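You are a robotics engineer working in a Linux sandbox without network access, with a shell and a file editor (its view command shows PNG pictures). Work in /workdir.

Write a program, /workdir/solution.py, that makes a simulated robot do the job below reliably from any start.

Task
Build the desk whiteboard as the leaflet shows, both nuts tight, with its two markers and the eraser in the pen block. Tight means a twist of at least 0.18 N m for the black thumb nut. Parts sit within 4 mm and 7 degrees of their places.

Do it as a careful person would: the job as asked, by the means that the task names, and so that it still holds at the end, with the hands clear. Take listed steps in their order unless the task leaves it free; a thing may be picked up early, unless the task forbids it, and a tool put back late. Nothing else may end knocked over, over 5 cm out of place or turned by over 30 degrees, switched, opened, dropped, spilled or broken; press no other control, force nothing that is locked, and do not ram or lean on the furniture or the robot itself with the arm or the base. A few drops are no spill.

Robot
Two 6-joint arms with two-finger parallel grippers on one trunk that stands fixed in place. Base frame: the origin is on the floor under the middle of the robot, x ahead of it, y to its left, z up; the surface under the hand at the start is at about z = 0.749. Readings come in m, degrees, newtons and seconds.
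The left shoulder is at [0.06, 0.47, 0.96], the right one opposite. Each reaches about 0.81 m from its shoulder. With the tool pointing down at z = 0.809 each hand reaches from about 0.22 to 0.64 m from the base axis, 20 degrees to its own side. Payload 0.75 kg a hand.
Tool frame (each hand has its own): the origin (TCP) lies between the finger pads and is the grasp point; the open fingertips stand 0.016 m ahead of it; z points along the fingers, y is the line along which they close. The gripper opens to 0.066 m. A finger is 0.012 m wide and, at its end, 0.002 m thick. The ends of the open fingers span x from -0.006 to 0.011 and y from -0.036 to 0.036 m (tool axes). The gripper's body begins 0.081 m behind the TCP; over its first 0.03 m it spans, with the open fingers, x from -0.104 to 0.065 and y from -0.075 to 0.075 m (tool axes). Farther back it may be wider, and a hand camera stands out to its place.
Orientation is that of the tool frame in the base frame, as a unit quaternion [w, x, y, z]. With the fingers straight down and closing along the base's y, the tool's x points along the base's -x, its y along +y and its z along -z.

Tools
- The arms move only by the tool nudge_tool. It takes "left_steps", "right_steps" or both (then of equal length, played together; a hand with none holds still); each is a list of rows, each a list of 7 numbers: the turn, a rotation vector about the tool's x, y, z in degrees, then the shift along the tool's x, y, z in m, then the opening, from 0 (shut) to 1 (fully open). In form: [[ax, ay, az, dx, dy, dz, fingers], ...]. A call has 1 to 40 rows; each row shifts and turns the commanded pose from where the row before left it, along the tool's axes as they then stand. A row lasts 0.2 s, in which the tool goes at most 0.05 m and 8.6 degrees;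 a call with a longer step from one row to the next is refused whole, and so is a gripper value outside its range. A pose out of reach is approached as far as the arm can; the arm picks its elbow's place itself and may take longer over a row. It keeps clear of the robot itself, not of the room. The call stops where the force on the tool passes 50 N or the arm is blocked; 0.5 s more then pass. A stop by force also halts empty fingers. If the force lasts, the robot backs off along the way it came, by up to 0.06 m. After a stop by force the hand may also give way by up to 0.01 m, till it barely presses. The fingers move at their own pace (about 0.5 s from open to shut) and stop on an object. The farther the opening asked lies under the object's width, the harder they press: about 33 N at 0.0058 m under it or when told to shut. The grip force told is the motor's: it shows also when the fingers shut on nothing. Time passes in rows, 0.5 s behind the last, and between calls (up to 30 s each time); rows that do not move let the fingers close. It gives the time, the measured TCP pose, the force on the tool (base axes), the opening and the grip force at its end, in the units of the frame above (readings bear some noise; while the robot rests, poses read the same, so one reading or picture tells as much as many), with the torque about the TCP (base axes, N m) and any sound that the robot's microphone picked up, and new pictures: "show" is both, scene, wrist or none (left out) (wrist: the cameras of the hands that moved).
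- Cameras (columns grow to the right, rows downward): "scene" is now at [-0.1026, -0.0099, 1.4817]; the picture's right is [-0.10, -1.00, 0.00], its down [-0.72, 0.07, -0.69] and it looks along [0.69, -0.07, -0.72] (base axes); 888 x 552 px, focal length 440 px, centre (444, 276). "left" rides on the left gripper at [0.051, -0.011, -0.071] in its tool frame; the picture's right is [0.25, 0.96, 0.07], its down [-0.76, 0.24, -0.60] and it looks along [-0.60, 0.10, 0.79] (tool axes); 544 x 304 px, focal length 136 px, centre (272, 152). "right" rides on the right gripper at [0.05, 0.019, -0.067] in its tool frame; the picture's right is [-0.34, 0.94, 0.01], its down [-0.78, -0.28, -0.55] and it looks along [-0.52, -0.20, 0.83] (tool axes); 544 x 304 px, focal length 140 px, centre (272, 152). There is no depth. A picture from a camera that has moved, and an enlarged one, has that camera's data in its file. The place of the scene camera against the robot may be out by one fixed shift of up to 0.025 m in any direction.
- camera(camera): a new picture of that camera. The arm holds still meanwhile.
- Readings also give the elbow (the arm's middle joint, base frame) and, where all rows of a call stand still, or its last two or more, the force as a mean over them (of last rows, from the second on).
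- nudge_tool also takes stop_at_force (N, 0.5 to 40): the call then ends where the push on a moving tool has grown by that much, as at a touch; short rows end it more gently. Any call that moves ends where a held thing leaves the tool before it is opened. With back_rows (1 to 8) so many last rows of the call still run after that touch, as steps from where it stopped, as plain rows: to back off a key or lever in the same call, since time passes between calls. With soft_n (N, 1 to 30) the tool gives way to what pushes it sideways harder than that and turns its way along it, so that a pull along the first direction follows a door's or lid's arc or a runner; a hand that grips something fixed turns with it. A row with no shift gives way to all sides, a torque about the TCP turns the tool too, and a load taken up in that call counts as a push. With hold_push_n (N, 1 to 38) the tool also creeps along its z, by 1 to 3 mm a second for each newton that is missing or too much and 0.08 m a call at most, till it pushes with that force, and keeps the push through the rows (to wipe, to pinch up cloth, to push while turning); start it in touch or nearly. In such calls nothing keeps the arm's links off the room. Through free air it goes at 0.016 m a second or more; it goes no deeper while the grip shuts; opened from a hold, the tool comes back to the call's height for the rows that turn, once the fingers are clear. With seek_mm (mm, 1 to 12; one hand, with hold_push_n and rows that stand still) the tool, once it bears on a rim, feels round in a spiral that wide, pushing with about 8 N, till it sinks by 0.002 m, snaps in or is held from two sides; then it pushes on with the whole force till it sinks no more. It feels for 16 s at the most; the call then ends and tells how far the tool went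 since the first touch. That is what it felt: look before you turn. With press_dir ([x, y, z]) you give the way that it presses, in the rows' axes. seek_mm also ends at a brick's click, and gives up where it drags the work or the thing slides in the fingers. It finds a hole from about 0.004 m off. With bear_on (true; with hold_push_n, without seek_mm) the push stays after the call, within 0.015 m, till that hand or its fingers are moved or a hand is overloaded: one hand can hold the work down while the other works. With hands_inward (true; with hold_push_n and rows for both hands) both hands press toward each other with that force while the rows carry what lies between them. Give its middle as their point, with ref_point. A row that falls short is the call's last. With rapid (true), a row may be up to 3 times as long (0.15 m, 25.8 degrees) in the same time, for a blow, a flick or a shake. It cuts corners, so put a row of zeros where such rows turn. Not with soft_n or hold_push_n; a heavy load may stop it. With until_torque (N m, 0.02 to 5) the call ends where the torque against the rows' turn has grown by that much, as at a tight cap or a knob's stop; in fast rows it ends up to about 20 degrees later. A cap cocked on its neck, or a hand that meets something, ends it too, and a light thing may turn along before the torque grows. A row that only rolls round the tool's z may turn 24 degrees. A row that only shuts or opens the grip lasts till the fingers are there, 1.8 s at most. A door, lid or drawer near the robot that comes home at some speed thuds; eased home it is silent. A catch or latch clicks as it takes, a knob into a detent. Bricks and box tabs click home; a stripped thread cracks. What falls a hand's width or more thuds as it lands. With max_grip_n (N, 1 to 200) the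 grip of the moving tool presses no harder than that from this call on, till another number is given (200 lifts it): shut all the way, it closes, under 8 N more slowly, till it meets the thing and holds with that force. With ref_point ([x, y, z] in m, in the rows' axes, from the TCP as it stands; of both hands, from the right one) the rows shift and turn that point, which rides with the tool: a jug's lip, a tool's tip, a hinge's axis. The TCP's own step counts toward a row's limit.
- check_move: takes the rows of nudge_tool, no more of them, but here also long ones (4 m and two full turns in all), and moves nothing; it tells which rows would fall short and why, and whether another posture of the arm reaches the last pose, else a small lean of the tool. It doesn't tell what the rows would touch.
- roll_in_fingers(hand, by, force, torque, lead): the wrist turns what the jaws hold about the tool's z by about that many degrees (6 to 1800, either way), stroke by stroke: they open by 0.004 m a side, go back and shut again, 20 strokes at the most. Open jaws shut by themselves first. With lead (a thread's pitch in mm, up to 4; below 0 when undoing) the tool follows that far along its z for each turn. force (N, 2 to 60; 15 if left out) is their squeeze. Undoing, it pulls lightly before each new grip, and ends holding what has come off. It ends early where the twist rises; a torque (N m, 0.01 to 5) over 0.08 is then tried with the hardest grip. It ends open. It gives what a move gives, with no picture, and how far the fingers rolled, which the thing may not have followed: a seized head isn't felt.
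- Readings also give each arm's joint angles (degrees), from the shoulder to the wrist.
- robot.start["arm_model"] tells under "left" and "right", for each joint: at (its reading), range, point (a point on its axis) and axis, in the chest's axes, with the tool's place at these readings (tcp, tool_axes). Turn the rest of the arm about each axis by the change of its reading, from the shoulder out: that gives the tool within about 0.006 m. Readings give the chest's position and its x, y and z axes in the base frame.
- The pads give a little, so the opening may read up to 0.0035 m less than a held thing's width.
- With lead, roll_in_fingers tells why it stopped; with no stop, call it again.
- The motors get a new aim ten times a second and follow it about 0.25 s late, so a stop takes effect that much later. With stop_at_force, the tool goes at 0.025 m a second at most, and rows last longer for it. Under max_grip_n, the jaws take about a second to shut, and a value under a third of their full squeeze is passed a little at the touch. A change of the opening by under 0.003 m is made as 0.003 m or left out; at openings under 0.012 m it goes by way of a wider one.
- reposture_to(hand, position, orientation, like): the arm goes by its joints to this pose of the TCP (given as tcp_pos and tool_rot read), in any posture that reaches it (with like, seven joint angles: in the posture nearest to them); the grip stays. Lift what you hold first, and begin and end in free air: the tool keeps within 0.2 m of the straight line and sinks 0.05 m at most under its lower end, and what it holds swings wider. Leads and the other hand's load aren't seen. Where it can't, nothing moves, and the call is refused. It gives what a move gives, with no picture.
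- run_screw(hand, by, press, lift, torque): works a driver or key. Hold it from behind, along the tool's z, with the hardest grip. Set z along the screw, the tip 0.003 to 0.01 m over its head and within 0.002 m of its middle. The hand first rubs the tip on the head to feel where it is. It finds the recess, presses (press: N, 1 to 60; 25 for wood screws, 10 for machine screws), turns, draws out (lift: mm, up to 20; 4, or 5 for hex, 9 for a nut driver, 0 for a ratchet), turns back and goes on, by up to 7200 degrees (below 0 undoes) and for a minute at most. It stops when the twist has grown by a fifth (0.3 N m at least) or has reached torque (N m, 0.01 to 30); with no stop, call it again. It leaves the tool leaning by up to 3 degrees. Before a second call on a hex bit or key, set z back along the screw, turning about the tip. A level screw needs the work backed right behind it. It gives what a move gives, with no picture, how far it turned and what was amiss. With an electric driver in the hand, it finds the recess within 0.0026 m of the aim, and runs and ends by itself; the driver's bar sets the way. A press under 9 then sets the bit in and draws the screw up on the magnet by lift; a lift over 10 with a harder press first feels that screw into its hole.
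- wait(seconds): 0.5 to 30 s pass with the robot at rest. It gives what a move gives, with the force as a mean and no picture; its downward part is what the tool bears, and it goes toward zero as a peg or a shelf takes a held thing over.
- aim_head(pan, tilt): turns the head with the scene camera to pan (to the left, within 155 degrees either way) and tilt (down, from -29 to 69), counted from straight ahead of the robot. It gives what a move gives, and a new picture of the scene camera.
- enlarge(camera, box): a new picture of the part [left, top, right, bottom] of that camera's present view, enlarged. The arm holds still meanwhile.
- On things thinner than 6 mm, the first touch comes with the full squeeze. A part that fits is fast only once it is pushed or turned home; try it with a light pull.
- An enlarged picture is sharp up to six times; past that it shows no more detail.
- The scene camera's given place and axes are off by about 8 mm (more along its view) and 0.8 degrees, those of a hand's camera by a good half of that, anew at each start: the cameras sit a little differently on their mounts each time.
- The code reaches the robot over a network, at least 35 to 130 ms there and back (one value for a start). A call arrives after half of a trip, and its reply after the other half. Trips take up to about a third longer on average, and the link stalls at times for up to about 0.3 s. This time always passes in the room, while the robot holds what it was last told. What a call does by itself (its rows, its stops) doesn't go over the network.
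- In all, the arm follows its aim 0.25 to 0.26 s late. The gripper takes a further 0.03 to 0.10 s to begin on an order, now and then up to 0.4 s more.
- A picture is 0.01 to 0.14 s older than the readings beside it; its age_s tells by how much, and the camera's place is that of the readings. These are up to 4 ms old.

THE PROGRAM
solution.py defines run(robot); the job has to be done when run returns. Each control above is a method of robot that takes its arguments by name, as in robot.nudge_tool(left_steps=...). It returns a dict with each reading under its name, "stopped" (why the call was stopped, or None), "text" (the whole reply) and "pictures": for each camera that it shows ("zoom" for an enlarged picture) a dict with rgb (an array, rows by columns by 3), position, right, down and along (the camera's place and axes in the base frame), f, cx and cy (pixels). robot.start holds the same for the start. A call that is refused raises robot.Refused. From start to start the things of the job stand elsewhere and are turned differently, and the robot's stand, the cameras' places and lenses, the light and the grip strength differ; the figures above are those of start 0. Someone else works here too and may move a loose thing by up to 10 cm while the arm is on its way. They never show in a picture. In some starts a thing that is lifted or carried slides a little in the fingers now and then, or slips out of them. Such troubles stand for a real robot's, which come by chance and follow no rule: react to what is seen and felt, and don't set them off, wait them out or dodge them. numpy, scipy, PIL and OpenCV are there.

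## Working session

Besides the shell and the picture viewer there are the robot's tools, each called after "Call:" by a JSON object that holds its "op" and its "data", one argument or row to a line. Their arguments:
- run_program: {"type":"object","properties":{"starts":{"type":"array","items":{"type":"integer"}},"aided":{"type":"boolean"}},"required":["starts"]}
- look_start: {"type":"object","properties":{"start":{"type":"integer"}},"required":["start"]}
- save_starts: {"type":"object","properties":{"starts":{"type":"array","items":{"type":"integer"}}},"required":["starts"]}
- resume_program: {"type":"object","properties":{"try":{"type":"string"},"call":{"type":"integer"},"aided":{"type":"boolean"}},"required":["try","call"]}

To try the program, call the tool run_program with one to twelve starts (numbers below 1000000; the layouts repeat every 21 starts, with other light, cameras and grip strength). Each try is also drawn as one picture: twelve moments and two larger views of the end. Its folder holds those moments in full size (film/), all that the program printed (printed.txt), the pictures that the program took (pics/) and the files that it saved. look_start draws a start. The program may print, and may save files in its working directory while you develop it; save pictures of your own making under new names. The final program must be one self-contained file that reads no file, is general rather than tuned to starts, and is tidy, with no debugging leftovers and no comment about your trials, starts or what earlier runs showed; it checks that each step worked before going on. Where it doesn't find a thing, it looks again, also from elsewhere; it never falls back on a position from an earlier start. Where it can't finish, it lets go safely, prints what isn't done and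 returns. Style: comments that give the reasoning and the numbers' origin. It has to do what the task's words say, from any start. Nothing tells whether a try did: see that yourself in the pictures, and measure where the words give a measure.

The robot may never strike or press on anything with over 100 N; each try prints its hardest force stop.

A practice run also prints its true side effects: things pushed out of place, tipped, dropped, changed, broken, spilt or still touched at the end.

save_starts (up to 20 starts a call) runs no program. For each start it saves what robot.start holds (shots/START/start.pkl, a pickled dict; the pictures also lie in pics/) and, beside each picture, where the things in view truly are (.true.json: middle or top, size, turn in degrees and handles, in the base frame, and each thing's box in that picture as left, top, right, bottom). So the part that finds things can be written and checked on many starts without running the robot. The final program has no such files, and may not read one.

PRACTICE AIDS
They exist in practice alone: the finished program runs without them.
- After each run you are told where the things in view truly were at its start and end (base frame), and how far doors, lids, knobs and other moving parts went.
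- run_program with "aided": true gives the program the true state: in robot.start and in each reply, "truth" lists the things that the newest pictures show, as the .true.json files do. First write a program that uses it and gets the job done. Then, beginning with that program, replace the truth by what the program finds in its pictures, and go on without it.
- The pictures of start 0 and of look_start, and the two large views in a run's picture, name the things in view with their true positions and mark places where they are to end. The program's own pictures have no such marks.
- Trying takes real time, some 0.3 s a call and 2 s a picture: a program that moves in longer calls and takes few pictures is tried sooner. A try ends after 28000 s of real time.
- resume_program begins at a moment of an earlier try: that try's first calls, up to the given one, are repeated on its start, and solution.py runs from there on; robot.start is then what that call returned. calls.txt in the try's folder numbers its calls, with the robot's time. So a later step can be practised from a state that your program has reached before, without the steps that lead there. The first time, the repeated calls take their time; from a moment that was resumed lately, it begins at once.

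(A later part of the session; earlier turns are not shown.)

```bash
cd /workdir && wc -l src/*.py && cat x.sh all.sh ms.sh st.sh lg.sh
```

```text
   258 src/a_geometry.py
   244 src/b_fitting.py
   138 src/c_kit.py
   238 src/d_kinematics.py
   202 src/e_arm.py
   332 src/f_cell.py
   424 src/g_finding.py
   226 src/h_plan.py
   164 src/i_jobs.py
   518 src/j_work.py
    43 src/k_run.py
    24 src/kin0.py
    19 src/plot.py
  2830 total
cat src/[a-k]_*.py exp/devrun.py exp/hook.py exp/$1.py > solution.py
python3 -c "import ast;ast.parse(open('solution.py').read())"
export OMP_NUM_THREADS=1
echo ${@:-0 1 2 3 4 5 6 7 8 9 10 11 12 34 14 15 16 17 18 19} | tr ' ' '\n' | xargs -P2 -n1 python3 /workdir/exp/mock.py
for i in ${@:-0 1 2 3 4 5 6 7 8 9 10 11 12 34 14 15 16 17 18 19}; do echo -n "$i: $(grep -c ===== /tmp/mock$i/out.txt) ho$(grep -c 'hand over' /tmp/mock$i/out.txt) as$(grep -c 'aside' /tmp/mock$i/out.txt) sw$(grep swing /tmp/mock$i/out.txt | awk '{printf " %s/%s",$7,$9}') $(tail -1 /tmp/mock$i/out.txt | cut -d' ' -f4) | "; grep 'SETBACK\|CRASH' /tmp/mock$i/out.txt | cut -c1-200 | head -1; done
# st.sh RUNPATTERN : steps and setbacks
for d in runs/$1*; do echo "## $d $(grep ===== $d/out.txt | sed -E 's/^\[([0-9]+) .*===== (.*)/\2@\1/' | tr '\n' ' ') $(tail -1 $d/out.txt)"; grep 'SETBACK\|CRASH\|aside\|Giving\|!!\|gone' $d/out.txt | sed -E 's/^\[([0-9]+) t[0-9]+ w[0-9]+ c[0-9]+\] */\1 /; s/:[0-9]+//g; s/ < (step|<lambda>).*//' | cut -c1-${2:-170} | head -${3:-14}; done
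# lg.sh RUN_startN FROM TO [width]   (call numbers)
awk -v a=$2 -v b=$3 '{n=substr($1,2)+0; if($1~/^\[/)m=n; if(m>=a&&m<=b)print}' runs/$1/out.txt | grep -v '^Setback' | sed -E 's/^\[([0-9]+) t[0-9]+ w[0-9]+ c[0-9]+\] */\1 /; s/ +/ /g; s/\[ /[/g; s/ \]/]/g; s/([0-9]\.[0-9])[0-9]( |\])/\1\2/g; s/M \[[^]]*\] //' | cut -c1-${4:-170}
```

```bash
cd /workdir && cp -r src bak/src_1350 && time sh all.sh >/dev/null 2>&1; sh ms.sh
```

```text
0: 0 ho0 as0 sw c0] | 1: 0 ho0 as0 sw c0] | 2: 0 ho0 as0 sw c0] | 3: 0 ho0 as0 sw c0] | 4: 0 ho0 as0 sw c0] | 5: 0 ho0 as0 sw c0] | 6: 0 ho0 as0 sw c0] | 7: 0 ho0 as0 sw c0] | 8: 0 ho0 as0 sw c0] | 9: 0 ho0 as0 sw c0] | 10: 0 ho0 as0 sw c0] | 11: 0 ho0 as0 sw c0] | 12: 0 ho0 as0 sw c0] | 34: 0 ho0 as0 sw c0] | 14: 0 ho0 as0 sw c0] | 15: 0 ho0 as0 sw c0] | 16: 0 ho0 as0 sw c0] | 17: 0 ho0 as0 sw c0] | 18: 0 ho0 as0 sw c0] | 19: 0 ho0 as0 sw c0] | 
real	0m3.997s
user	0m6.734s
sys	0m0.731s
```

```bash
cd /workdir && OMP_NUM_THREADS=1 python3 exp/mock.py 0 2>&1 | tail; cat /tmp/mock0/out.txt | tail; cat exp/mock.py
```

```text
[21 t20 w0 c0] END
# kinematic stand-in: python3 exp/mock.py START  (runs solution.py with blind fits)
import sys,os,pickle,glob
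n=int(sys.argv[1]);os.makedirs('/tmp/mock%d'%n,exist_ok=True);os.chdir('/tmp/mock%d'%n)
exec(compile(open('/workdir/solution.py').read(),'/workdir/solution.py','exec'))
MOCK=True
S=pickle.load(open('/workdir/shots/%d/start.pkl'%n,'rb'))
s0,L0=pickle.load(open('/workdir/data/col/%d/log.pkl'%(42+n%21),'rb'));TR=[]
for r in [s0]+[l['r'] for l in L0]:
    for t in r.get('truth',[]):
        if 'size' in t and not any(t['name']==u['name'] and t['centre']==u['centre'] for u in TR): TR.append(t)
S['truth']=TR
class Mock:
    class Refused(Exception): pass
    def __init__(s):
        s.start=S;s.A={k:Arm(s,k) for k in ('left','right')};s.q={k:a.aim for k,a in s.A.items()};s.g={k:.066 for k in s.A};s.t=0;s.r=dict(s.q)
    def rep(s,**k):
        r=dict(stopped=None,text='',t=s.t,truth=TR,pictures={});r.update(k)
        for h,a in s.A.items():
            T=forward(a.nominal,s.r[h]);x,y,z,w=Rotation.from_matrix(T[:3,:3]).as_quat()
            r.update({h+'_tcp_pos':T[:3,3]/1e3,h+'_tool_rot':[w,x,y,z],h+'_joint angles':a.to_readings(s.r[h]),h+'_finger_gap':s.g[h],h+'_ft_force':[0,0,0],h+'_ft_torque':[0,0,0]})
        return r
    def to(s,h,q): s.q[h]=q;g=burden(q);m=q+SAG*g;B=STICK+RUB*abs(g);s.r[h]=np.clip(s.r[h],m-B,m+B)
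    def nudge_tool(s,**k):
        for h,a in s.A.items():
            for r in k.get(h+'_steps',[]):
                assert norm(r[:3])<8.6 and norm(r[3:6])<.05 and 0<=r[6]<=1,r
                s.to(h,backward(a.nominal,forward(a.nominal,s.q[h])@pose(np.array(r[3:6])*1e3,rotation(np.array(r[:3])*DEG)),np.sign(s.q[h][4])));s.t+=.2
                s.g[h]=max(r[6]*.066,WIDTH.get(h,0)/1e3)
        s.t+=.6;return s.rep()
    def reposture_to(s,hand,position,orientation,like): s.to(hand,s.A[hand].from_readings(like));s.t+=1.5;return s.rep()
    def aim_head(s,**k): return s.rep(pictures=S['pictures'])
    def wait(s,seconds): s.t+=seconds;return s.rep()
    def camera(s,camera): return dict(text='',pictures={camera:S['pictures'][camera]})
    def enlarge(s,camera,box):
        p=dict(S['pictures'][camera]);z=p['rgb'].shape[1]/(box[2]-box[0]);p.update(f=p['f']*z,cx=(p['cx']-box[0])*z,cy=(p['cy']-box[1])*z);return dict(text='',pictures={'zoom':p})
WIDTH={}
def _search(self,reach): self.offsets=np.zeros((len(self.uv),5));self.trust=np.full((len(self.uv),5),.75)
Probes.search=_search;colour_share=lambda *a:1
Logged.fitlog=lambda s,tag,fit,pics,text='':s.say('  fit',tag,fit and fit.support(),text)
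Logged.checkpoint=lambda *a:None
if os.path.exists('/workdir/exp/mockx.py'): exec(open('/workdir/exp/mockx.py').read())
run(Mock())
```

```bash
cd /workdir && sh x.sh full && time sh all.sh >/dev/null 2>&1; sh ms.sh
```

```text
0: 1 ho0 as0 sw c2] | [31 t65 w1 c2] CRASH AttributeError("'F' object has no attribute 'probes'") evident:1667 < sits:2463 < step:2689 < <lambda>:2776 < persist:2739 < run:2776 < main:2900 < run:2846
1: 1 ho0 as0 sw c1] | [29 t51 w1 c1] CRASH AttributeError("'F' object has no attribute 'probes'") evident:1667 < sits:2463 < step:2689 < <lambda>:2776 < persist:2739 < run:2776 < main:2900 < run:2846
2: 1 ho0 as0 sw c1] | [29 t53 w1 c1] CRASH AttributeError("'F' object has no attribute 'probes'") evident:1667 < sits:2463 < step:2689 < <lambda>:2776 < persist:2739 < run:2776 < main:2900 < run:2846
3: 1 ho0 as1 sw c2] | [50 t93 w2 c2] CRASH AttributeError("'F' object has no attribute 'probes'") evident:1667 < sits:2463 < step:2689 < <lambda>:2776 < persist:2739 < run:2776 < main:2900 < run:2846
4: 1 ho0 as0 sw c1] | [30 t56 w1 c1] CRASH AttributeError("'F' object has no attribute 'probes'") evident:1667 < sits:2463 < step:2689 < <lambda>:2776 < persist:2739 < run:2776 < main:2900 < run:2846
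5: 1 ho0 as0 sw c1] | [29 t50 w1 c1] CRASH AttributeError("'F' object has no attribute 'probes'") evident:1667 < sits:2463 < step:2689 < <lambda>:2776 < persist:2739 < run:2776 < main:2900 < run:2846
6: 1 ho0 as0 sw c1] | [29 t50 w1 c1] CRASH AttributeError("'F' object has no attribute 'probes'") evident:1667 < sits:2463 < step:2689 < <lambda>:2776 < persist:2739 < run:2776 < main:2900 < run:2846
7: 1 ho0 as0 sw c1] | [29 t56 w1 c1] CRASH AttributeError("'F' object has no attribute 'probes'") evident:1667 < sits:2463 < step:2689 < <lambda>:2776 < persist:2739 < run:2776 < main:2900 < run:2846
8: 1 ho0 as1 sw c2] | [50 t95 w2 c2] CRASH AttributeError("'F' object has no attribute 'probes'") evident:1667 < sits:2463 < step:2689 < <lambda>:2776 < persist:2739 < run:2776 < main:2900 < run:2846
9: 1 ho0 as1 sw c2] | [49 t87 w2 c2] CRASH AttributeError("'F' object has no attribute 'probes'") evident:1667 < sits:2463 < step:2689 < <lambda>:2776 < persist:2739 < run:2776 < main:2900 < run:2846
10: 1 ho0 as0 sw c1] | [29 t53 w1 c1] CRASH AttributeError("'F' object has no attribute 'probes'") evident:1667 < sits:2463 < step:2689 < <lambda>:2776 < persist:2739 < run:2776 < main:2900 < run:2846
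11: 1 ho0 as0 sw c1] | [29 t55 w1 c1] CRASH AttributeError("'F' object has no attribute 'probes'") evident:1667 < sits:2463 < step:2689 < <lambda>:2776 < persist:2739 < run:2776 < main:2900 < run:2846
12: 1 ho0 as0 sw c1] | [29 t55 w1 c1] CRASH AttributeError("'F' object has no attribute 'probes'") evident:1667 < sits:2463 < step:2689 < <lambda>:2776 < persist:2739 < run:2776 < main:2900 < run:2846
34: 1 ho0 as1 sw c2] | [50 t94 w2 c2] CRASH AttributeError("'F' object has no attribute 'probes'") evident:1667 < sits:2463 < step:2689 < <lambda>:2776 < persist:2739 < run:2776 < main:2900 < run:2846
14: 1 ho0 as1 sw c5] | [49 t89 w5 c5] CRASH AttributeError("'F' object has no attribute 'probes'") evident:1667 < sits:2463 < step:2689 < <lambda>:2776 < persist:2739 < run:2776 < main:2900 < run:2846
15: 1 ho0 as0 sw c1] | [29 t52 w1 c1] CRASH AttributeError("'F' object has no attribute 'probes'") evident:1667 < sits:2463 < step:2689 < <lambda>:2776 < persist:2739 < run:2776 < main:2900 < run:2846
16: 1 ho0 as0 sw c1] | [29 t55 w1 c1] CRASH AttributeError("'F' object has no attribute 'probes'") evident:1667 < sits:2463 < step:2689 < <lambda>:2776 < persist:2739 < run:2776 < main:2900 < run:2846
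17: 1 ho0 as1 sw c10] | [51 t100 w10 c10] CRASH AttributeError("'F' object has no attribute 'probes'") evident:1667 < sits:2463 < step:2689 < <lambda>:2776 < persist:2739 < run:2776 < main:2900 < run:2846
18: 1 ho0 as1 sw c2] | [50 t93 w2 c2] CRASH AttributeError("'F' object has no attribute 'probes'") evident:1667 < sits:2463 < step:2689 < <lambda>:2776 < persist:2739 < run:2776 < main:2900 < run:2846
19: 1 ho0 as0 sw c1] | [30 t58 w1 c1] CRASH AttributeError("'F' object has no attribute 'probes'") evident:1667 < sits:2463 < step:2689 < <lambda>:2776 < persist:2739 < run:2776 < main:2900 < run:2846
real	0m25.556s
user	0m42.058s
sys	0m2.563s
```

```bash
cd /workdir && cat src/j_work.py src/k_run.py
```

```text
# ----------------------------------------------------------------------------
# The handwork.
# ----------------------------------------------------------------------------
PITCH = 1.0         # of the studs' thread; a nut is down after some six turns
EMPTY = 2.0         # fingers shut closer than this hold nothing: the thinnest parts read 5 mm
# How a part may be set down: where (x0, x1, y0, y1, z), the attitude that it is let go in, the one that it comes to
# rest in, and the cost. From the foot's plate or the sign's holder a nut can be taken with a flatter hand than from
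# the board. And it rights itself from a tilt, which spares the hand a lean that it has no room for.
ON_BOARD, ON_PLATE, ON_HOLDER = (-200, 60, -300, 300, 0), (-50, -35, -135, 135, PLATE), (-188, -188, -178, -162, 14)
SETTINGS = [(ON_BOARD, R, R, 10 * (R is not STANDING)) for R in (STANDING, LYING, LYING.T, UPSIDE_DOWN)]
NUT_SETTINGS = ([(area, STANDING, STANDING, 0) for area in (ON_BOARD, ON_PLATE, ON_HOLDER)]
                + [(ON_BOARD, ry(30 * DEG), STANDING, 3), (ON_BOARD, LYING, LYING, 25)])
TIGHT = 0.21        # N m: the 0.18 that the task asks for, and the reading's usual error on top
FIRM = 0.3          # what the nuts are given where the pads grip well enough


def grip_doubt(arm, mm, degrees, tilt=1.4):
    """Between the fingertips a part can slide and swing, but hardly shift across them or tilt."""
    tilt = min(tilt, 0.5 * degrees)
    return doubt_about(arm.load, arm.hand.T @ pose(PAD), spread([mm, 0.6, mm], [tilt, degrees, 0.7 * tilt]))


class Builder:
    def __init__(self, cell):
        self.cell, self.done, self.job = cell, {}, None

    def log(self, arm, tag, job=None):  #DEV
        self.cell.robot.say("   ", tag, "err", tw(forward(arm.root, arm.planned), arm.hand.T), "F", np.round(arm.force), "M", arm.torque, "gap %.1f" % arm.gap, *(("h %.1f" % job.height(), "keys", ((job.keys(job.part.T) - job.keys(job.seat(job.height()))) @ self.cell.foot.T[:3, :3]).ravel()) if job else ()))  #DEV

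    def holder(self, part):
        return next((arm for arm in self.cell.arms if arm.load is part), None)

    def close_on(self, arm, T, width, span):
        """Bring the open fingers from their stand-off round a part, and shut them."""
        def good():
            miss = twist_between(T, arm.hand.T)
            return norm(miss[:3] @ T[:3, :3] / (2.2, 1.5, 2.2)) < 1 and norm(miss[3:]) < 1.2 * DEG

        arm.follow(arm.line(back(T, 20)), 0.4)
        self.log(arm, "near")  #DEV
        arm.follow(arm.line(T, 6), 0.35)
        self.log(arm, "at")  #DEV
        if not good():
            arm.arrive(T, 6 * T[:3, 2], good, 3)
        globals().get("WIDTH", {})[arm.name] = width  #DEV
        arm.grip(0, max_grip_n=200)
        self.log(arm, "shut on %.1f" % width)  #DEV
        if not max(width - 3.5, EMPTY) < arm.gap < span + 2.5:
            raise Setback(f"the {arm.name} fingers shut to {arm.gap:.1f} mm on a part of {width:.1f} mm")

    def take(self, plan):
        cell, part = self.cell, plan.part
        _, taking = plan.first_grip()
        if not taking:
            raise Setback(f"no grip on the {part.name} leads to its place")
        _, arm, q, grip, square, width, span, opening, _ = taking
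        cell.park(cell.other(arm))
        arm.opening = opening
        globals().get("WIDTH", {})[arm.name] = 0  #DEV
        part.bad_grips.append(part.T @ grip)      # till it has proved good
        cell.go(arm, q)
        self.log(arm, "pre")  #DEV
        cell.robot.tag = "take"  #DEV
        before = part.T
        fit = cell.survey({part: lying_doubt(part, 1.2)},
                          [(arm.camera, None), (arm.camera, corners(part), 3), (cell.eye, corners(part), 5)])
        cell.robot.say("    moved", tw(before, part.T), "least %.2f" % fit.least_support(part))  #DEV
        if fit.least_support(part) < 0.38:
            part.T = before
            raise Setback(f"the {part.name} is no longer where it was")
        T = part.T @ grip
        self.close_on(arm, T, width, span)
        part.attach(arm.hand)
        arm.load, arm.way_out = part, up(T, plan.job.lift)
        arm.follow(arm.line(arm.way_out, 6), 0.5)
        self.log(arm, "lifted")  #DEV
        if span > width + 1:
            # The gap tells how far the part has turned square to the fingers; the pads give by about 1 mm.
            turn = twist_between(part.local, inverse(square) @ grip @ part.local)
            part.local = twisted(part.local, np.clip((span - 1 - arm.gap) / (span - width), 0, 0.8) * turn)
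            self.check_grip(arm, (3, 20, 10))
        self.check_grip(arm)
        part.bad_grips, part.mirages = [], []

    def measure_load(self, arm, doubt, views, mates=()):
        """See how a part sits in the fingers; it may have slid."""
        part = arm.load
        before = part.local  #DEV
        for mm, degrees in ((5, 7), (14, 12)):
            fit = self.cell.survey({part: grip_doubt(arm, *doubt), **dict(mates)}, views, {part: grip_doubt(arm, mm, degrees)})
            self.cell.robot.say("    slid", tw(pose(PAD), part.local @ inverse(before) @ pose(PAD)), "least %.2f" % fit.least_support(part))  #DEV
            if arm.gap < EMPTY:
                raise Setback(f"the {part.name} has slipped out of the fingers")
            if fit.least_support(part) > 0.38:
                return
        raise Setback(f"the {part.name} is not to be made out in the fingers")

    def check_grip(self, arm, doubt=(0.6, 3)):
        self.cell.robot.tag = "held"  #DEV
        self.measure_load(arm, doubt, [(arm.camera, corners(arm.load), 3), (self.cell.eye, corners(arm.load), 5)])

    def hand_over(self, plan, giver, grip, width, postures):
        cell, part, taker = self.cell, giver.load, self.cell.other(giver)
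        cell.robot.say("  hand over", grip[:3, 3], "z", grip[:3, 2], "y", grip[:3, 1], np.rint(np.array(postures) / DEG).tolist())  #DEV
        cell.go(giver, postures[0])
        taker.opening = min(width + ROOMY, OPEN)
        globals().get("WIDTH", {})[taker.name] = 0  #DEV
        self.check_grip(giver)
        cell.go(taker, backward(taker.base, part.T @ plan.stand_off(grip, width), np.sign(postures[1][4])))
        self.log(taker, "pre")  #DEV
        cell.robot.tag = "over"  #DEV
        self.measure_load(giver, (1, 1), [(camera, corners(part), 4) for camera in (taker.camera, giver.camera, cell.eye)])
        self.close_on(taker, part.T @ grip, width, width)
        giver.note(cell.robot.wait(seconds=0.5))
        taker.load = part
        self.let_go(plan, giver, taker.hand, ROOMY)
        cell.park(giver)
        self.check_grip(taker)

    def aim_at_seat(self, job, arm, mm, degrees):
        cell, part = self.cell, job.part
        spots = np.stack([job.keys(part.T), job.keys(job.seat(job.depth))], 1)
        spots = [spots] if np.ptp(spots, axis=0).max() < 100 else spots
        views = [(arm.camera, None)] + [(camera, around(s, 22), 6) for s in spots for camera in (arm.camera, cell.eye)
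                                        if camera.lens.shows(s).any()]
        mates = [m.T for m in job.mates]  #DEV
        self.measure_load(arm, (mm, degrees), views, job.loose_mates())
        self.follow_posts()
        cell.robot.say("    mates", *[tw(T, m.T) for T, m in zip(mates, job.mates) if m in cell.parts])  #DEV

    def follow_posts(self):
        for job in self.done.values():
            if isinstance(job, SlatJob):
                job.part.T = job.seat(0)
            elif isinstance(job, PostJob):
                job.part.T = pose(job.seat(0)[:3, 3], job.part.T[:3, :3])

    def enter(self, job, arm, tool, height, side):
        """Bring the part from over its place into its mates, down to that height; tells whether it went in."""
        way = job.entry(height, side)
        over = tool(way[0][0] + 7, way[0][1])
        arm.follow(arm.line(up(over, 8)) + arm.line(over, 5, up(over, 8)), 0.4)
        self.log(arm, "near", job)  #DEV
        self.cell.robot.tag = "near"  #DEV
        self.aim_at_seat(job, arm, 0.6, 0.6)
        arm.arrive(tool(*way[0]), -7 * EZ, lambda: job.sideways(way[0][1]) < 1)
        self.log(arm, "entry", job)  #DEV
        arm.follow([arm.posture(tool(*row)) for row in way[1:]])
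        self.log(arm, "to %.0f" % height, job)  #DEV
        for radius in (0, 2, 3, 4.5):
            if radius:
                self.wiggle(job, arm, tool(height), radius)
            # That the hand has come down proves nothing yet: the part may have given way in the fingers.
            if job.height() < height + 4.5:
                self.cell.robot.tag = "inside"  #DEV
                self.aim_at_seat(job, arm, 1.0, 1.5)
                self.log(arm, "inside?", job)  #DEV
                if job.height() < height + 3.5:
                    return job.sideways() < 4
        return False

    def slide(self, job, arm, tool, height, low, pitch):
        """Go on down from that height to low; tells whether the part got there."""
        def behind():
            return arm.hand.T[2, 3] - forward(arm.root, arm.planned)[2, 3]

        while height > low:
            heights = np.linspace(height, max(low, height - 20), 6)
            height = heights[-1]
            weak = {"max_grip_n": 4} if pitch and height < low + 60 else {}
            arm.follow([arm.posture(tool(h)) for h in heights[1:]], **weak)
            self.log(arm, "to %.0f" % height, job)  #DEV
            for radius in (2, 3, 4):
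                if behind() > 3.5:
                    self.wiggle(job, arm, tool(height + max(0, behind() - 6)), radius)
                    arm.follow(arm.line(tool(height), 4))
            if behind() > 5 and height > low + 12:
                return False
        return not self.wedged(job)

    def wedged(self, job):
        """Whether a slat's end has run down beside its groove. That prises the posts' tops over 10 mm apart."""
        if type(job) not in (SlatJob, PanelJob):
            return False
        self.cell.robot.tag = "splay"  #DEV
        self.cell.survey(job.loose_mates(), [(self.cell.eye, around(np.vstack([corners(post) for post in job.mates]), 15))],
                         {post: spread(0.3, [2.5, 0.8, 1]) for post in job.mates})
        self.cell.robot.say("    splay %.1f" % job.splay())  #DEV
        return job.splay() > 8.5

    def lower(self, job, arm, low, pitch):
        """Bring the part from over its place down to low over its seat."""
        def tool(height, step=np.eye(4)):
            return job.guide(height, low, pitch) @ step @ inverse(job.part.local)

        height = max(low, job.depth - 10)
        for side in (1, -1, 1):
            if self.enter(job, arm, tool, height, side) and self.slide(job, arm, tool, height, low, pitch):
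                break
            arm.follow([arm.posture(tool(h)) for h in np.arange(min(job.height(), job.depth), job.depth + 16, 5)])
            arm.grip(0, max_grip_n=200)
            self.cell.follow_foot()
            self.aim_at_seat(job, arm, 1.5, 2.5)
        else:
            raise Setback(f"the {job.part.name} does not go in")
        if low == 0 and not pitch:
            # Pressing from a leaning hand also pushes the foot along, so it is done only as far as needed.
            arm.follow(arm.line(tool(-2.5), 4))
            if job.height() > 1.3:
                arm.follow(arm.line(tool(-job.PRESS), 4))
            self.log(arm, "pressed", job)  #DEV

    def wiggle(self, job, arm, T, radius):
        """Circle about a pose. A part that hangs on an edge of its lead-in then passes over its hole."""
        swell = np.minimum(1, 3 * np.sin(np.linspace(0, math.pi, 18)[1:]))
        axes = radius * self.cell.foot.T[:3, :3] * job.WIGGLE
        arm.follow([arm.posture(shifted(T, s * axes @ rz(0.8 * k) @ EX)) for k, s in enumerate(swell)])
        self.log(arm, "wiggle", job)  #DEV

    def insert(self, plan, arm, end):
        self.lower(plan.job, arm, *end)
        self.let_go(plan, arm, plan.job.bearer(), SNUG)
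        self.cell.park(arm)

    def sits(self, job, height=0.0):
        """Whether the scene camera shows the part down to that height. If not, it hangs higher or is lost."""
        def down():
            return -job.THREAD - 3.5 < job.height() < height + 3.5      # the task allows 4 mm

        cell, part, mates = self.cell, job.part, job.loose_mates()
        cell.follow_foot()
        cell.robot.tag = "seated"  #DEV
        part.T = job.seat(height)
        views = [(cell.eye, around(corners(part), 30))] + [(cell.eye, corners(mate)) for mate in mates]
        shows = evident(cell, part, cell.survey({part: spread([0.7, 0.7, 2], [0.7, 0.7, 0.4]), **mates}, views))
        cell.robot.say("  seated", tw(job.seat(height), part.T), "h %.1f" % job.height(), "sup 0 least %.2f" % shows)  #DEV
        if not (shows and down()):
            way = [job.seat(h) for h in np.arange(-job.THREAD, job.depth + 8, 4)]
            picture = cell.snap(cell.eye, around(np.vstack([apply(T, part.shape.corners) for T in way]), 20))
            shares = [colour_share(cell, part, T, picture) for T in way]
            way = [T for T, share in zip(way, shares) if share >= 0.8 * max(shares)]
            _, fit = best_pose(part, way, [picture], cell.occluders(), lambda _: spread([0.7, 0.7, 1.5], [2, 0.7, 0.4]))
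            shows = evident(cell, part, fit)
            cell.robot.fitlog("hanging", fit, [picture]); cell.robot.say("  seated", tw(job.seat(height), part.T), "h %.1f" % job.height(), "sup 0 least %.2f" % shows)  #DEV
        self.follow_posts()
        if not shows:
            part.lose()
        return shows and down() and not self.wedged(job)

    def let_go(self, plan, arm, bearer, wider):
        part, grip = arm.load, inverse(arm.load.local)
        away = inverse(grip) @ plan.stand_off(grip, arm.gap)
        part.attach(bearer)
        arm.load = None
        # Ease off first, or the hand would spring on as the fingers open.
        if arm.lag() > 3:
            arm.follow(arm.line(arm.hand.T))
        arm.way_out = forward(arm.root, arm.planned) @ away
        arm.grip(arm.gap + wider)
        self.log(arm, "open")  #DEV
        arm.follow(arm.line(arm.way_out, 10))

    def tighten(self, job):
        """Turn a nut down, stroke by stroke.

        The grip is a slip clutch, good for 0.01 to 0.02 N m per newton; it is raised till the twist is enough."""
        def stroke(rows, squeeze):
            postures = list(arm.posture(job.seat(height) @ swing[:rows]))
            arm.opening = 0.0 if squeeze else wide
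            arm.follow([arm.planned] + postures[1:], max_grip_n=squeeze or 200)
            torque, arm.opening = arm.torque[2], wide
            self.log(arm, "turns %d sq %.0f h %.1f twist %.2f" % (rows, squeeze, height, torque - idle.get(rows, torque)))  #DEV
            arm.follow([arm.planned] + postures[-2::-1], 0.2)
            return torque

        cell, nut, wide = self.cell, job.part, 26 * self.cell.scale + ROOMY
        measured, nut.T = nut.T, job.seat(-job.THREAD)
        arm, swing, q = best_swing(cell, nut, wide)
        cell.robot.say("  swing", arm.name, 8 * len(swing) - 8, "lean %.0f" % (math.acos(min(1, -swing[0][2, 2])) / DEG), np.rint(q / DEG))  #DEV
        nut.T, arm.opening = measured, wide
        cell.go(arm, q)
        arm.way_out = None
        idle, twists, squeeze, height, turns = {}, [0.0], 17.0, 0.0, 0.0
            if n % 6 == 0:
                cell.robot.tag = "nut"  #DEV
                cell.survey({nut: spread([0.3, 0.3, 2], 0.5), **job.loose_mates()},
                            [(arm.camera, None)] + [(camera, around(nut.middle, 35)) for camera in (arm.camera, cell.eye)])
                height = job.height()
                arm.follow(arm.line(job.seat(height) @ swing[0]), 0.4)
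            # Slipping fingers work the nut out sideways, so once it is down the strokes are short.
            down = twists[-1] > 0.1 or turns > job.THREAD / PITCH + 3
            rows = min(5, len(swing)) if down else len(swing)
            if rows not in idle:
                idle[rows] = stroke(rows, 0)       # open fingers show how much of the torque is the joints' friction
            if down and twists[-1] < FIRM:
                squeeze *= 1.25
            twists.append(stroke(rows, squeeze) - idle[rows])
            turn = (rows - 1) * SWING_STEP / 360
            turns, height = turns + turn, max(height - PITCH * turn, -job.THREAD)
            nut.T = job.seat(height)
            # The gripper gives out at about 33 N, so past 60 there have been three strokes with all its force.
            if min(twists[-2:]) > FIRM or squeeze > 60:
                break
        arm.follow(arm.line(back(forward(arm.root, arm.planned))))
        cell.park(arm)
        if sorted(twists[-4:])[-2] < TIGHT or not self.sits(job, -job.THREAD):
            raise Setback("the nut does not come tight")

    def bring(self, plan):
        cell, part = self.cell, plan.part
        if not self.holder(part):
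            self.take(plan)
        for _ in range(7):
            arm = self.holder(part)
            cost, q, end = plan.rate_building(arm, plan.grips.turns @ inverse(part.local), arm.gap)
            k = np.argmin(cost + 0.3 * np.abs(q - arm.planned).max(1))
            cell.robot.say("  build", arm.name, "%.1f" % cost[k], "end", end[k], np.rint(q[k] / DEG))  #DEV
            if not cost[k] < plan.building[cell.other(arm)].min() + 9:
                onward = plan.onward(arm, inverse(part.local), arm.gap, True)
                if onward[0] < cost[k] + 3:
                    self.hand_over(plan, arm, *onward[1:])
                    continue
                if cost[k] == np.inf:
                    break
            part.local = part.local @ inverse(plan.grips.turns[k])
            cell.park(cell.other(arm))
            cell.go(arm, q[k])
            cell.robot.tag = "hover"  #DEV
            before = corners(part) - arm.hand.T[:3, 3]
            self.aim_at_seat(plan.job, arm, 1.5, 2.5)
            # If it has slid on the way, the hand may no longer have room to put it in.
            slid = np.abs(corners(part) - arm.hand.T[:3, 3] - before).max() > 4
            cost, _, ends = plan.rate_building(arm, inverse(part.local)[None], arm.gap)
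            if not slid or cost[0] < np.inf:
                return self.insert(plan, arm, ends[0] if slid else end[k])
        raise Setback(f"the {part.name} can't be put in as it is held")

    def free_spots(self, part, area, R):
        """A few poses (board's frame, nominal sizes) at which the part rests in that area with room about it."""
        cell, (x0, x1, y0, y1, z) = self.cell, area
        xyz = RANDOM.uniform((x0, y0, z), (x1, y1, z), (1500, 3)) - EZ * (part.shape.corners @ R[2]).min() / cell.scale
        places = poses(xyz, about(2, RANDOM.uniform(-math.pi, math.pi, len(xyz))) @ R)
        T = cell.board.T @ poses(cell.scale * xyz, places[:, :3, :3])
        middles, axes, halves = cell.obstacles(without=[part])
        higher = middles[:, 2] + (np.abs(axes[:, 2]) * halves).sum(1) > cell.spot(0, 0, z + 1)[2]
        room = clearance(placed(T, part.shape.hulls), (middles[higher], axes[higher], halves[higher]), 40)
        # Both arms reach best straight ahead of the robot, at about 0.4 m.
        dislike = np.where(room > 8, 4000 / np.maximum(room, 1) + np.linalg.norm(T[:, :2, 3] - (400, 0), axis=1), np.inf)
        for _ in range(6):
            k = np.argmin(dislike)
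            if dislike[k] < np.inf:
                yield places[k]
            dislike += 100 * (np.linalg.norm(xyz - xyz[k], axis=1) < 50)

    def set_aside(self, part, later=None):
        """Set a part down on a free spot, if possible one from which the plan later is easy."""
        cell, arm, before = self.cell, self.holder(part), part.local
        best = np.inf, None, None
        for area, R, rest, dislike in NUT_SETTINGS if part.recipe is nut_shape else SETTINGS:
            for place in self.free_spots(part, area, R):
                if best[0] < 16:
                    break
                plan = Plan(cell, RestJob(cell, part, [cell.board], place))
                cost = plan.outlook(arm)
                cell.robot.say("    spot", place[:3, 3], "%.1f" % cost)  #DEV
                T = up(plan.job.seat(0) @ pose(R=R.T @ rest), (part.shape.corners @ R[2]).min() - (part.shape.corners @ rest[2]).min())
                if later and cost < np.inf:
                    part.T = T
                    cost, part.local = cost + min(later.outlook(), 50), before
                best = min(best, (cost + dislike, plan, T), key=lambda option: option[0])
        cost, plan, T = best
        cell.robot.say("  aside", part.name, "%.1f" % cost, plan and plan.job.place[:3, 2:].T.ravel())  #DEV
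        if plan:
            self.bring(plan)
            part.T, part.sways = T, True
        return bool(plan)

    def shove(self, plan):
        """Push one end of a lying part round with the shut fingertips, if that promises a better grip on it."""
        cell, part, before, options = self.cell, plan.part, plan.part.T, []
        hull, R = core(part), leaning_down(60, 1500)[:, None]
        middle, half = apply(before, hull[:3]), before[:3, hull[3:].argmax()] * hull[3:].max()
        for end, side in itertools.product(SIDES, SIDES):
            push = side * unit(np.cross(EZ, end * half))
            touch = middle + 0.8 * end * half - push * (np.abs(push @ before[:3, :3]) @ hull[3:])
            way = poses(touch + np.outer((-20, -30, 20, 10), push) + np.outer((45, 4, 4, 45), EZ) - R @ PAD, R.repeat(4, 1))
            clear = clearance(hand_boxes(way[:, 1], 0), boxes_of([part])) > 3
            # A rod that is pushed near one end turns about a point a little past its middle.
            part.T = after = turned_about(np.eye(4), middle - 0.4 * end * half, rz(side * 28 / (1.2 * norm(half)))) @ before
            later = min(plan.outlook(), 50) + 30 * (clearance(placed(up(after, 2), part.shape.hulls), plan.fixed)[0] < -1)
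            # Of two ways, the one towards the board's middle is the safer.
            later, part.T = later + 3 * push @ unit(middle - cell.board.middle), before
            for arm in cell.arms:
                cost, q = rate(arm, way, 0, plan.fixed)
                cost = np.where(clear, 0.3 * cost + later, np.inf)
                options.append((cost.min(), arm, q[cost.argmin()], way[cost.argmin()], after))
        cost, arm, q, way, after = min(options, key=lambda option: option[0])
        if not cost < plan.outlook():
            return False
        cell.robot.say("  shove", [round(o[0], 1) for o in options], way[2, :3, 3] - way[1, :3, 3], way[0, :3, 2])  #DEV
        cell.park(cell.other(arm))
        cell.go(arm, q)
        cell.survey({}, [(arm.camera, None)])
        globals().get("WIDTH", {})[arm.name] = 0  #DEV
        arm.grip(3)
        for T in way[1:]:
            arm.follow(arm.line(T, 5))
            self.log(arm, "shoving")  #DEV
        part.T, part.sways = after, True
        cell.park(arm)
        return True

    def fetch(self, name):
        """The plan for a step, with the loose part that is the easiest to have for it."""
        cell = self.cell
        kind, Kind, mates, place = STEPS[name]
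        mates = [self.done[mate].part for mate in mates] or [cell.foot]
        parts = [p for p in cell.parts if p.name == kind and p.parent is cell.board]
        if self.job:
            parts = [self.job.part]
        if not any(p.found for p in parts):
            seek(cell, parts[0], 10)
        plans = [Plan(cell, Kind(cell, p, mates, place)) for p in parts if p.found]
        if not plans:
            raise Setback(f"the {kind} is not to be found")
        plan = min(plans, key=Plan.outlook) if len(plans) > 1 else plans[0]
        inspect(cell, plan.part)
        return plan

    def build_in(self, plan):
        self.job, job, part = plan.job, plan.job, plan.part
        if job.sideways() < 4:
            # An earlier try has left it on its way in, or in its place after all.
            if job.height() < 3:
                return part.attach(job.bearer())
            job.lift += max(job.depth - job.height(), 0)
        # A nut is too small for two hands at once: it changes hands by way of the board. Other parts do so in need.
        most = 14 if part.recipe is nut_shape else 40
        for _ in range(3):
            extent = np.ptp(corners(part), axis=0)
            awkward = extent[2] < extent.max() / 2 and all(taking.cost > 11 for taking in plan.takings())
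            if not (awkward and self.shove(plan) or plan.first_grip()[0] > most and self.set_aside(part, plan)):
                break
            inspect(self.cell, part)
            most += 8
        return self.bring(plan)

    def step(self, name):
        """One try at a step of the leaflet, from where the last try has left it."""
        cell = self.cell
        for arm in cell.arms:
            cell.park(arm)
        look_again(cell)
        if self.job is None or self.job.part.parent is cell.board:
            self.build_in(self.fetch(name))
        elif self.holder(self.job.part):
            self.bring(Plan(cell, self.job))
        job = self.job
        job.part.sways = True
        if not self.sits(job):
            job.part.attach(cell.board)
            raise Setback(f"the {job.part.name} is not in its place")
        if isinstance(job, NutJob):
            self.tighten(job)
        job.part.sways = not isinstance(job, BlockJob)
        self.done[name], self.job = job, None

    def clear_the_back(self):
        """Fetch what lies behind the foot, where the frame will bar the way to it."""
        cell = self.cell
        for part in cell.parts:
            x, y, _ = apply(inverse(cell.foot.T), part.middle)
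            if self.holder(part):
                self.set_aside(part)
            elif part.found and x > FRAME_X and abs(y) < 175:
                inspect(cell, part)
                self.set_aside(part)

    def recover(self):
        """After a setback: get the hands into free air. A hand that still has its part keeps it."""
        cell = self.cell
        cell.read_arms()
        for arm in cell.arms:
            if arm.load and (arm.gap < EMPTY or arm.load.parent is not arm.hand):
                if arm.load.parent is arm.hand:
                    arm.load.attach(cell.board)
                    arm.load.found = False
                arm.load = None
        for arm in sorted(cell.arms, key=lambda arm: bool(arm.load)):
            if arm.lost_track:
                arm.reposture(arm.q)
            if arm.gap > arm.opening + 0.5:
                arm.grip(0 if arm.load else arm.gap + SNUG, max_grip_n=200)
            way_out, arm.way_out = arm.way_out, None
            if way_out is not None:
                arm.follow(arm.line(way_out))
            if not arm.load:
                cell.park(arm)

    def persist(self, action, tries=7):
        troubles = (Setback, self.cell.robot.Refused)
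        for n in range(tries):
            try:
                if n:
                    self.recover()
                # What has failed twice in the same grip is set down and taken anew.
                for arm in self.cell.arms:
                    if n in (2, 4) and arm.load:
                        self.set_aside(arm.load)
                return action()
            except troubles as trouble:
                print("Setback:", trouble)
                self.cell.robot.say("SETBACK", trouble, " < ".join("%s:%d" % (f.name, f.lineno) for f in traceback.extract_tb(trouble.__traceback__)[::-1]))  #DEV
                if n == tries - 1:
                    raise


def get_bearings(cell):
    """Clear the view, find the board and the parts, and learn how the arms' readings are off."""
    if not cell.board.found:
        for arm in cell.arms:
            arm.reposture(arm.q)
            arm.follow(arm.line(up(arm.hand.T, max(1080 - arm.hand.T[2, 3], 0)), 25))
        for arm in cell.arms:
            cell.park(arm)
        # Straight ahead the whole desk is in view; a second try looks from a little aside.
        reply = cell.robot.aim_head(pan=RANDOM.uniform(-4, 4), tilt=45)
        cell.eye.T = camera_pose(reply["pictures"]["scene"])
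        first_look(cell)
        cell.calibration = Calibration(cell)
    for arm in cell.arms:
        cell.tour(arm)
    for part in cell.parts:
        if not part.found:
            seek(cell, part, 4)


def run(robot):
    cell = Cell(robot)
    builder = Builder(cell)
    try:
        builder.persist(lambda: get_bearings(cell), 3)
        robot.checkpoint(builder, "cal")  #DEV
        builder.persist(builder.clear_the_back)
        for name in STEPS:
            robot.say("=====", name)  #DEV
            builder.persist(lambda: builder.step(name))
            robot.checkpoint(builder, name)  #DEV
        print("The whiteboard is built.")
    except (Setback, robot.Refused) as trouble:
        print(f"Giving up, as {trouble}. Not done:", ", ".join(name for name in STEPS if name not in builder.done))
        try:
            builder.recover()
            for arm in cell.arms:
                if arm.load and not builder.set_aside(arm.load):
                    print(f"There is no safe place to let go of the {arm.load.name}.")
        except (Setback, robot.Refused) as trouble:
            print("The hands could not be cleared, as", trouble)
```

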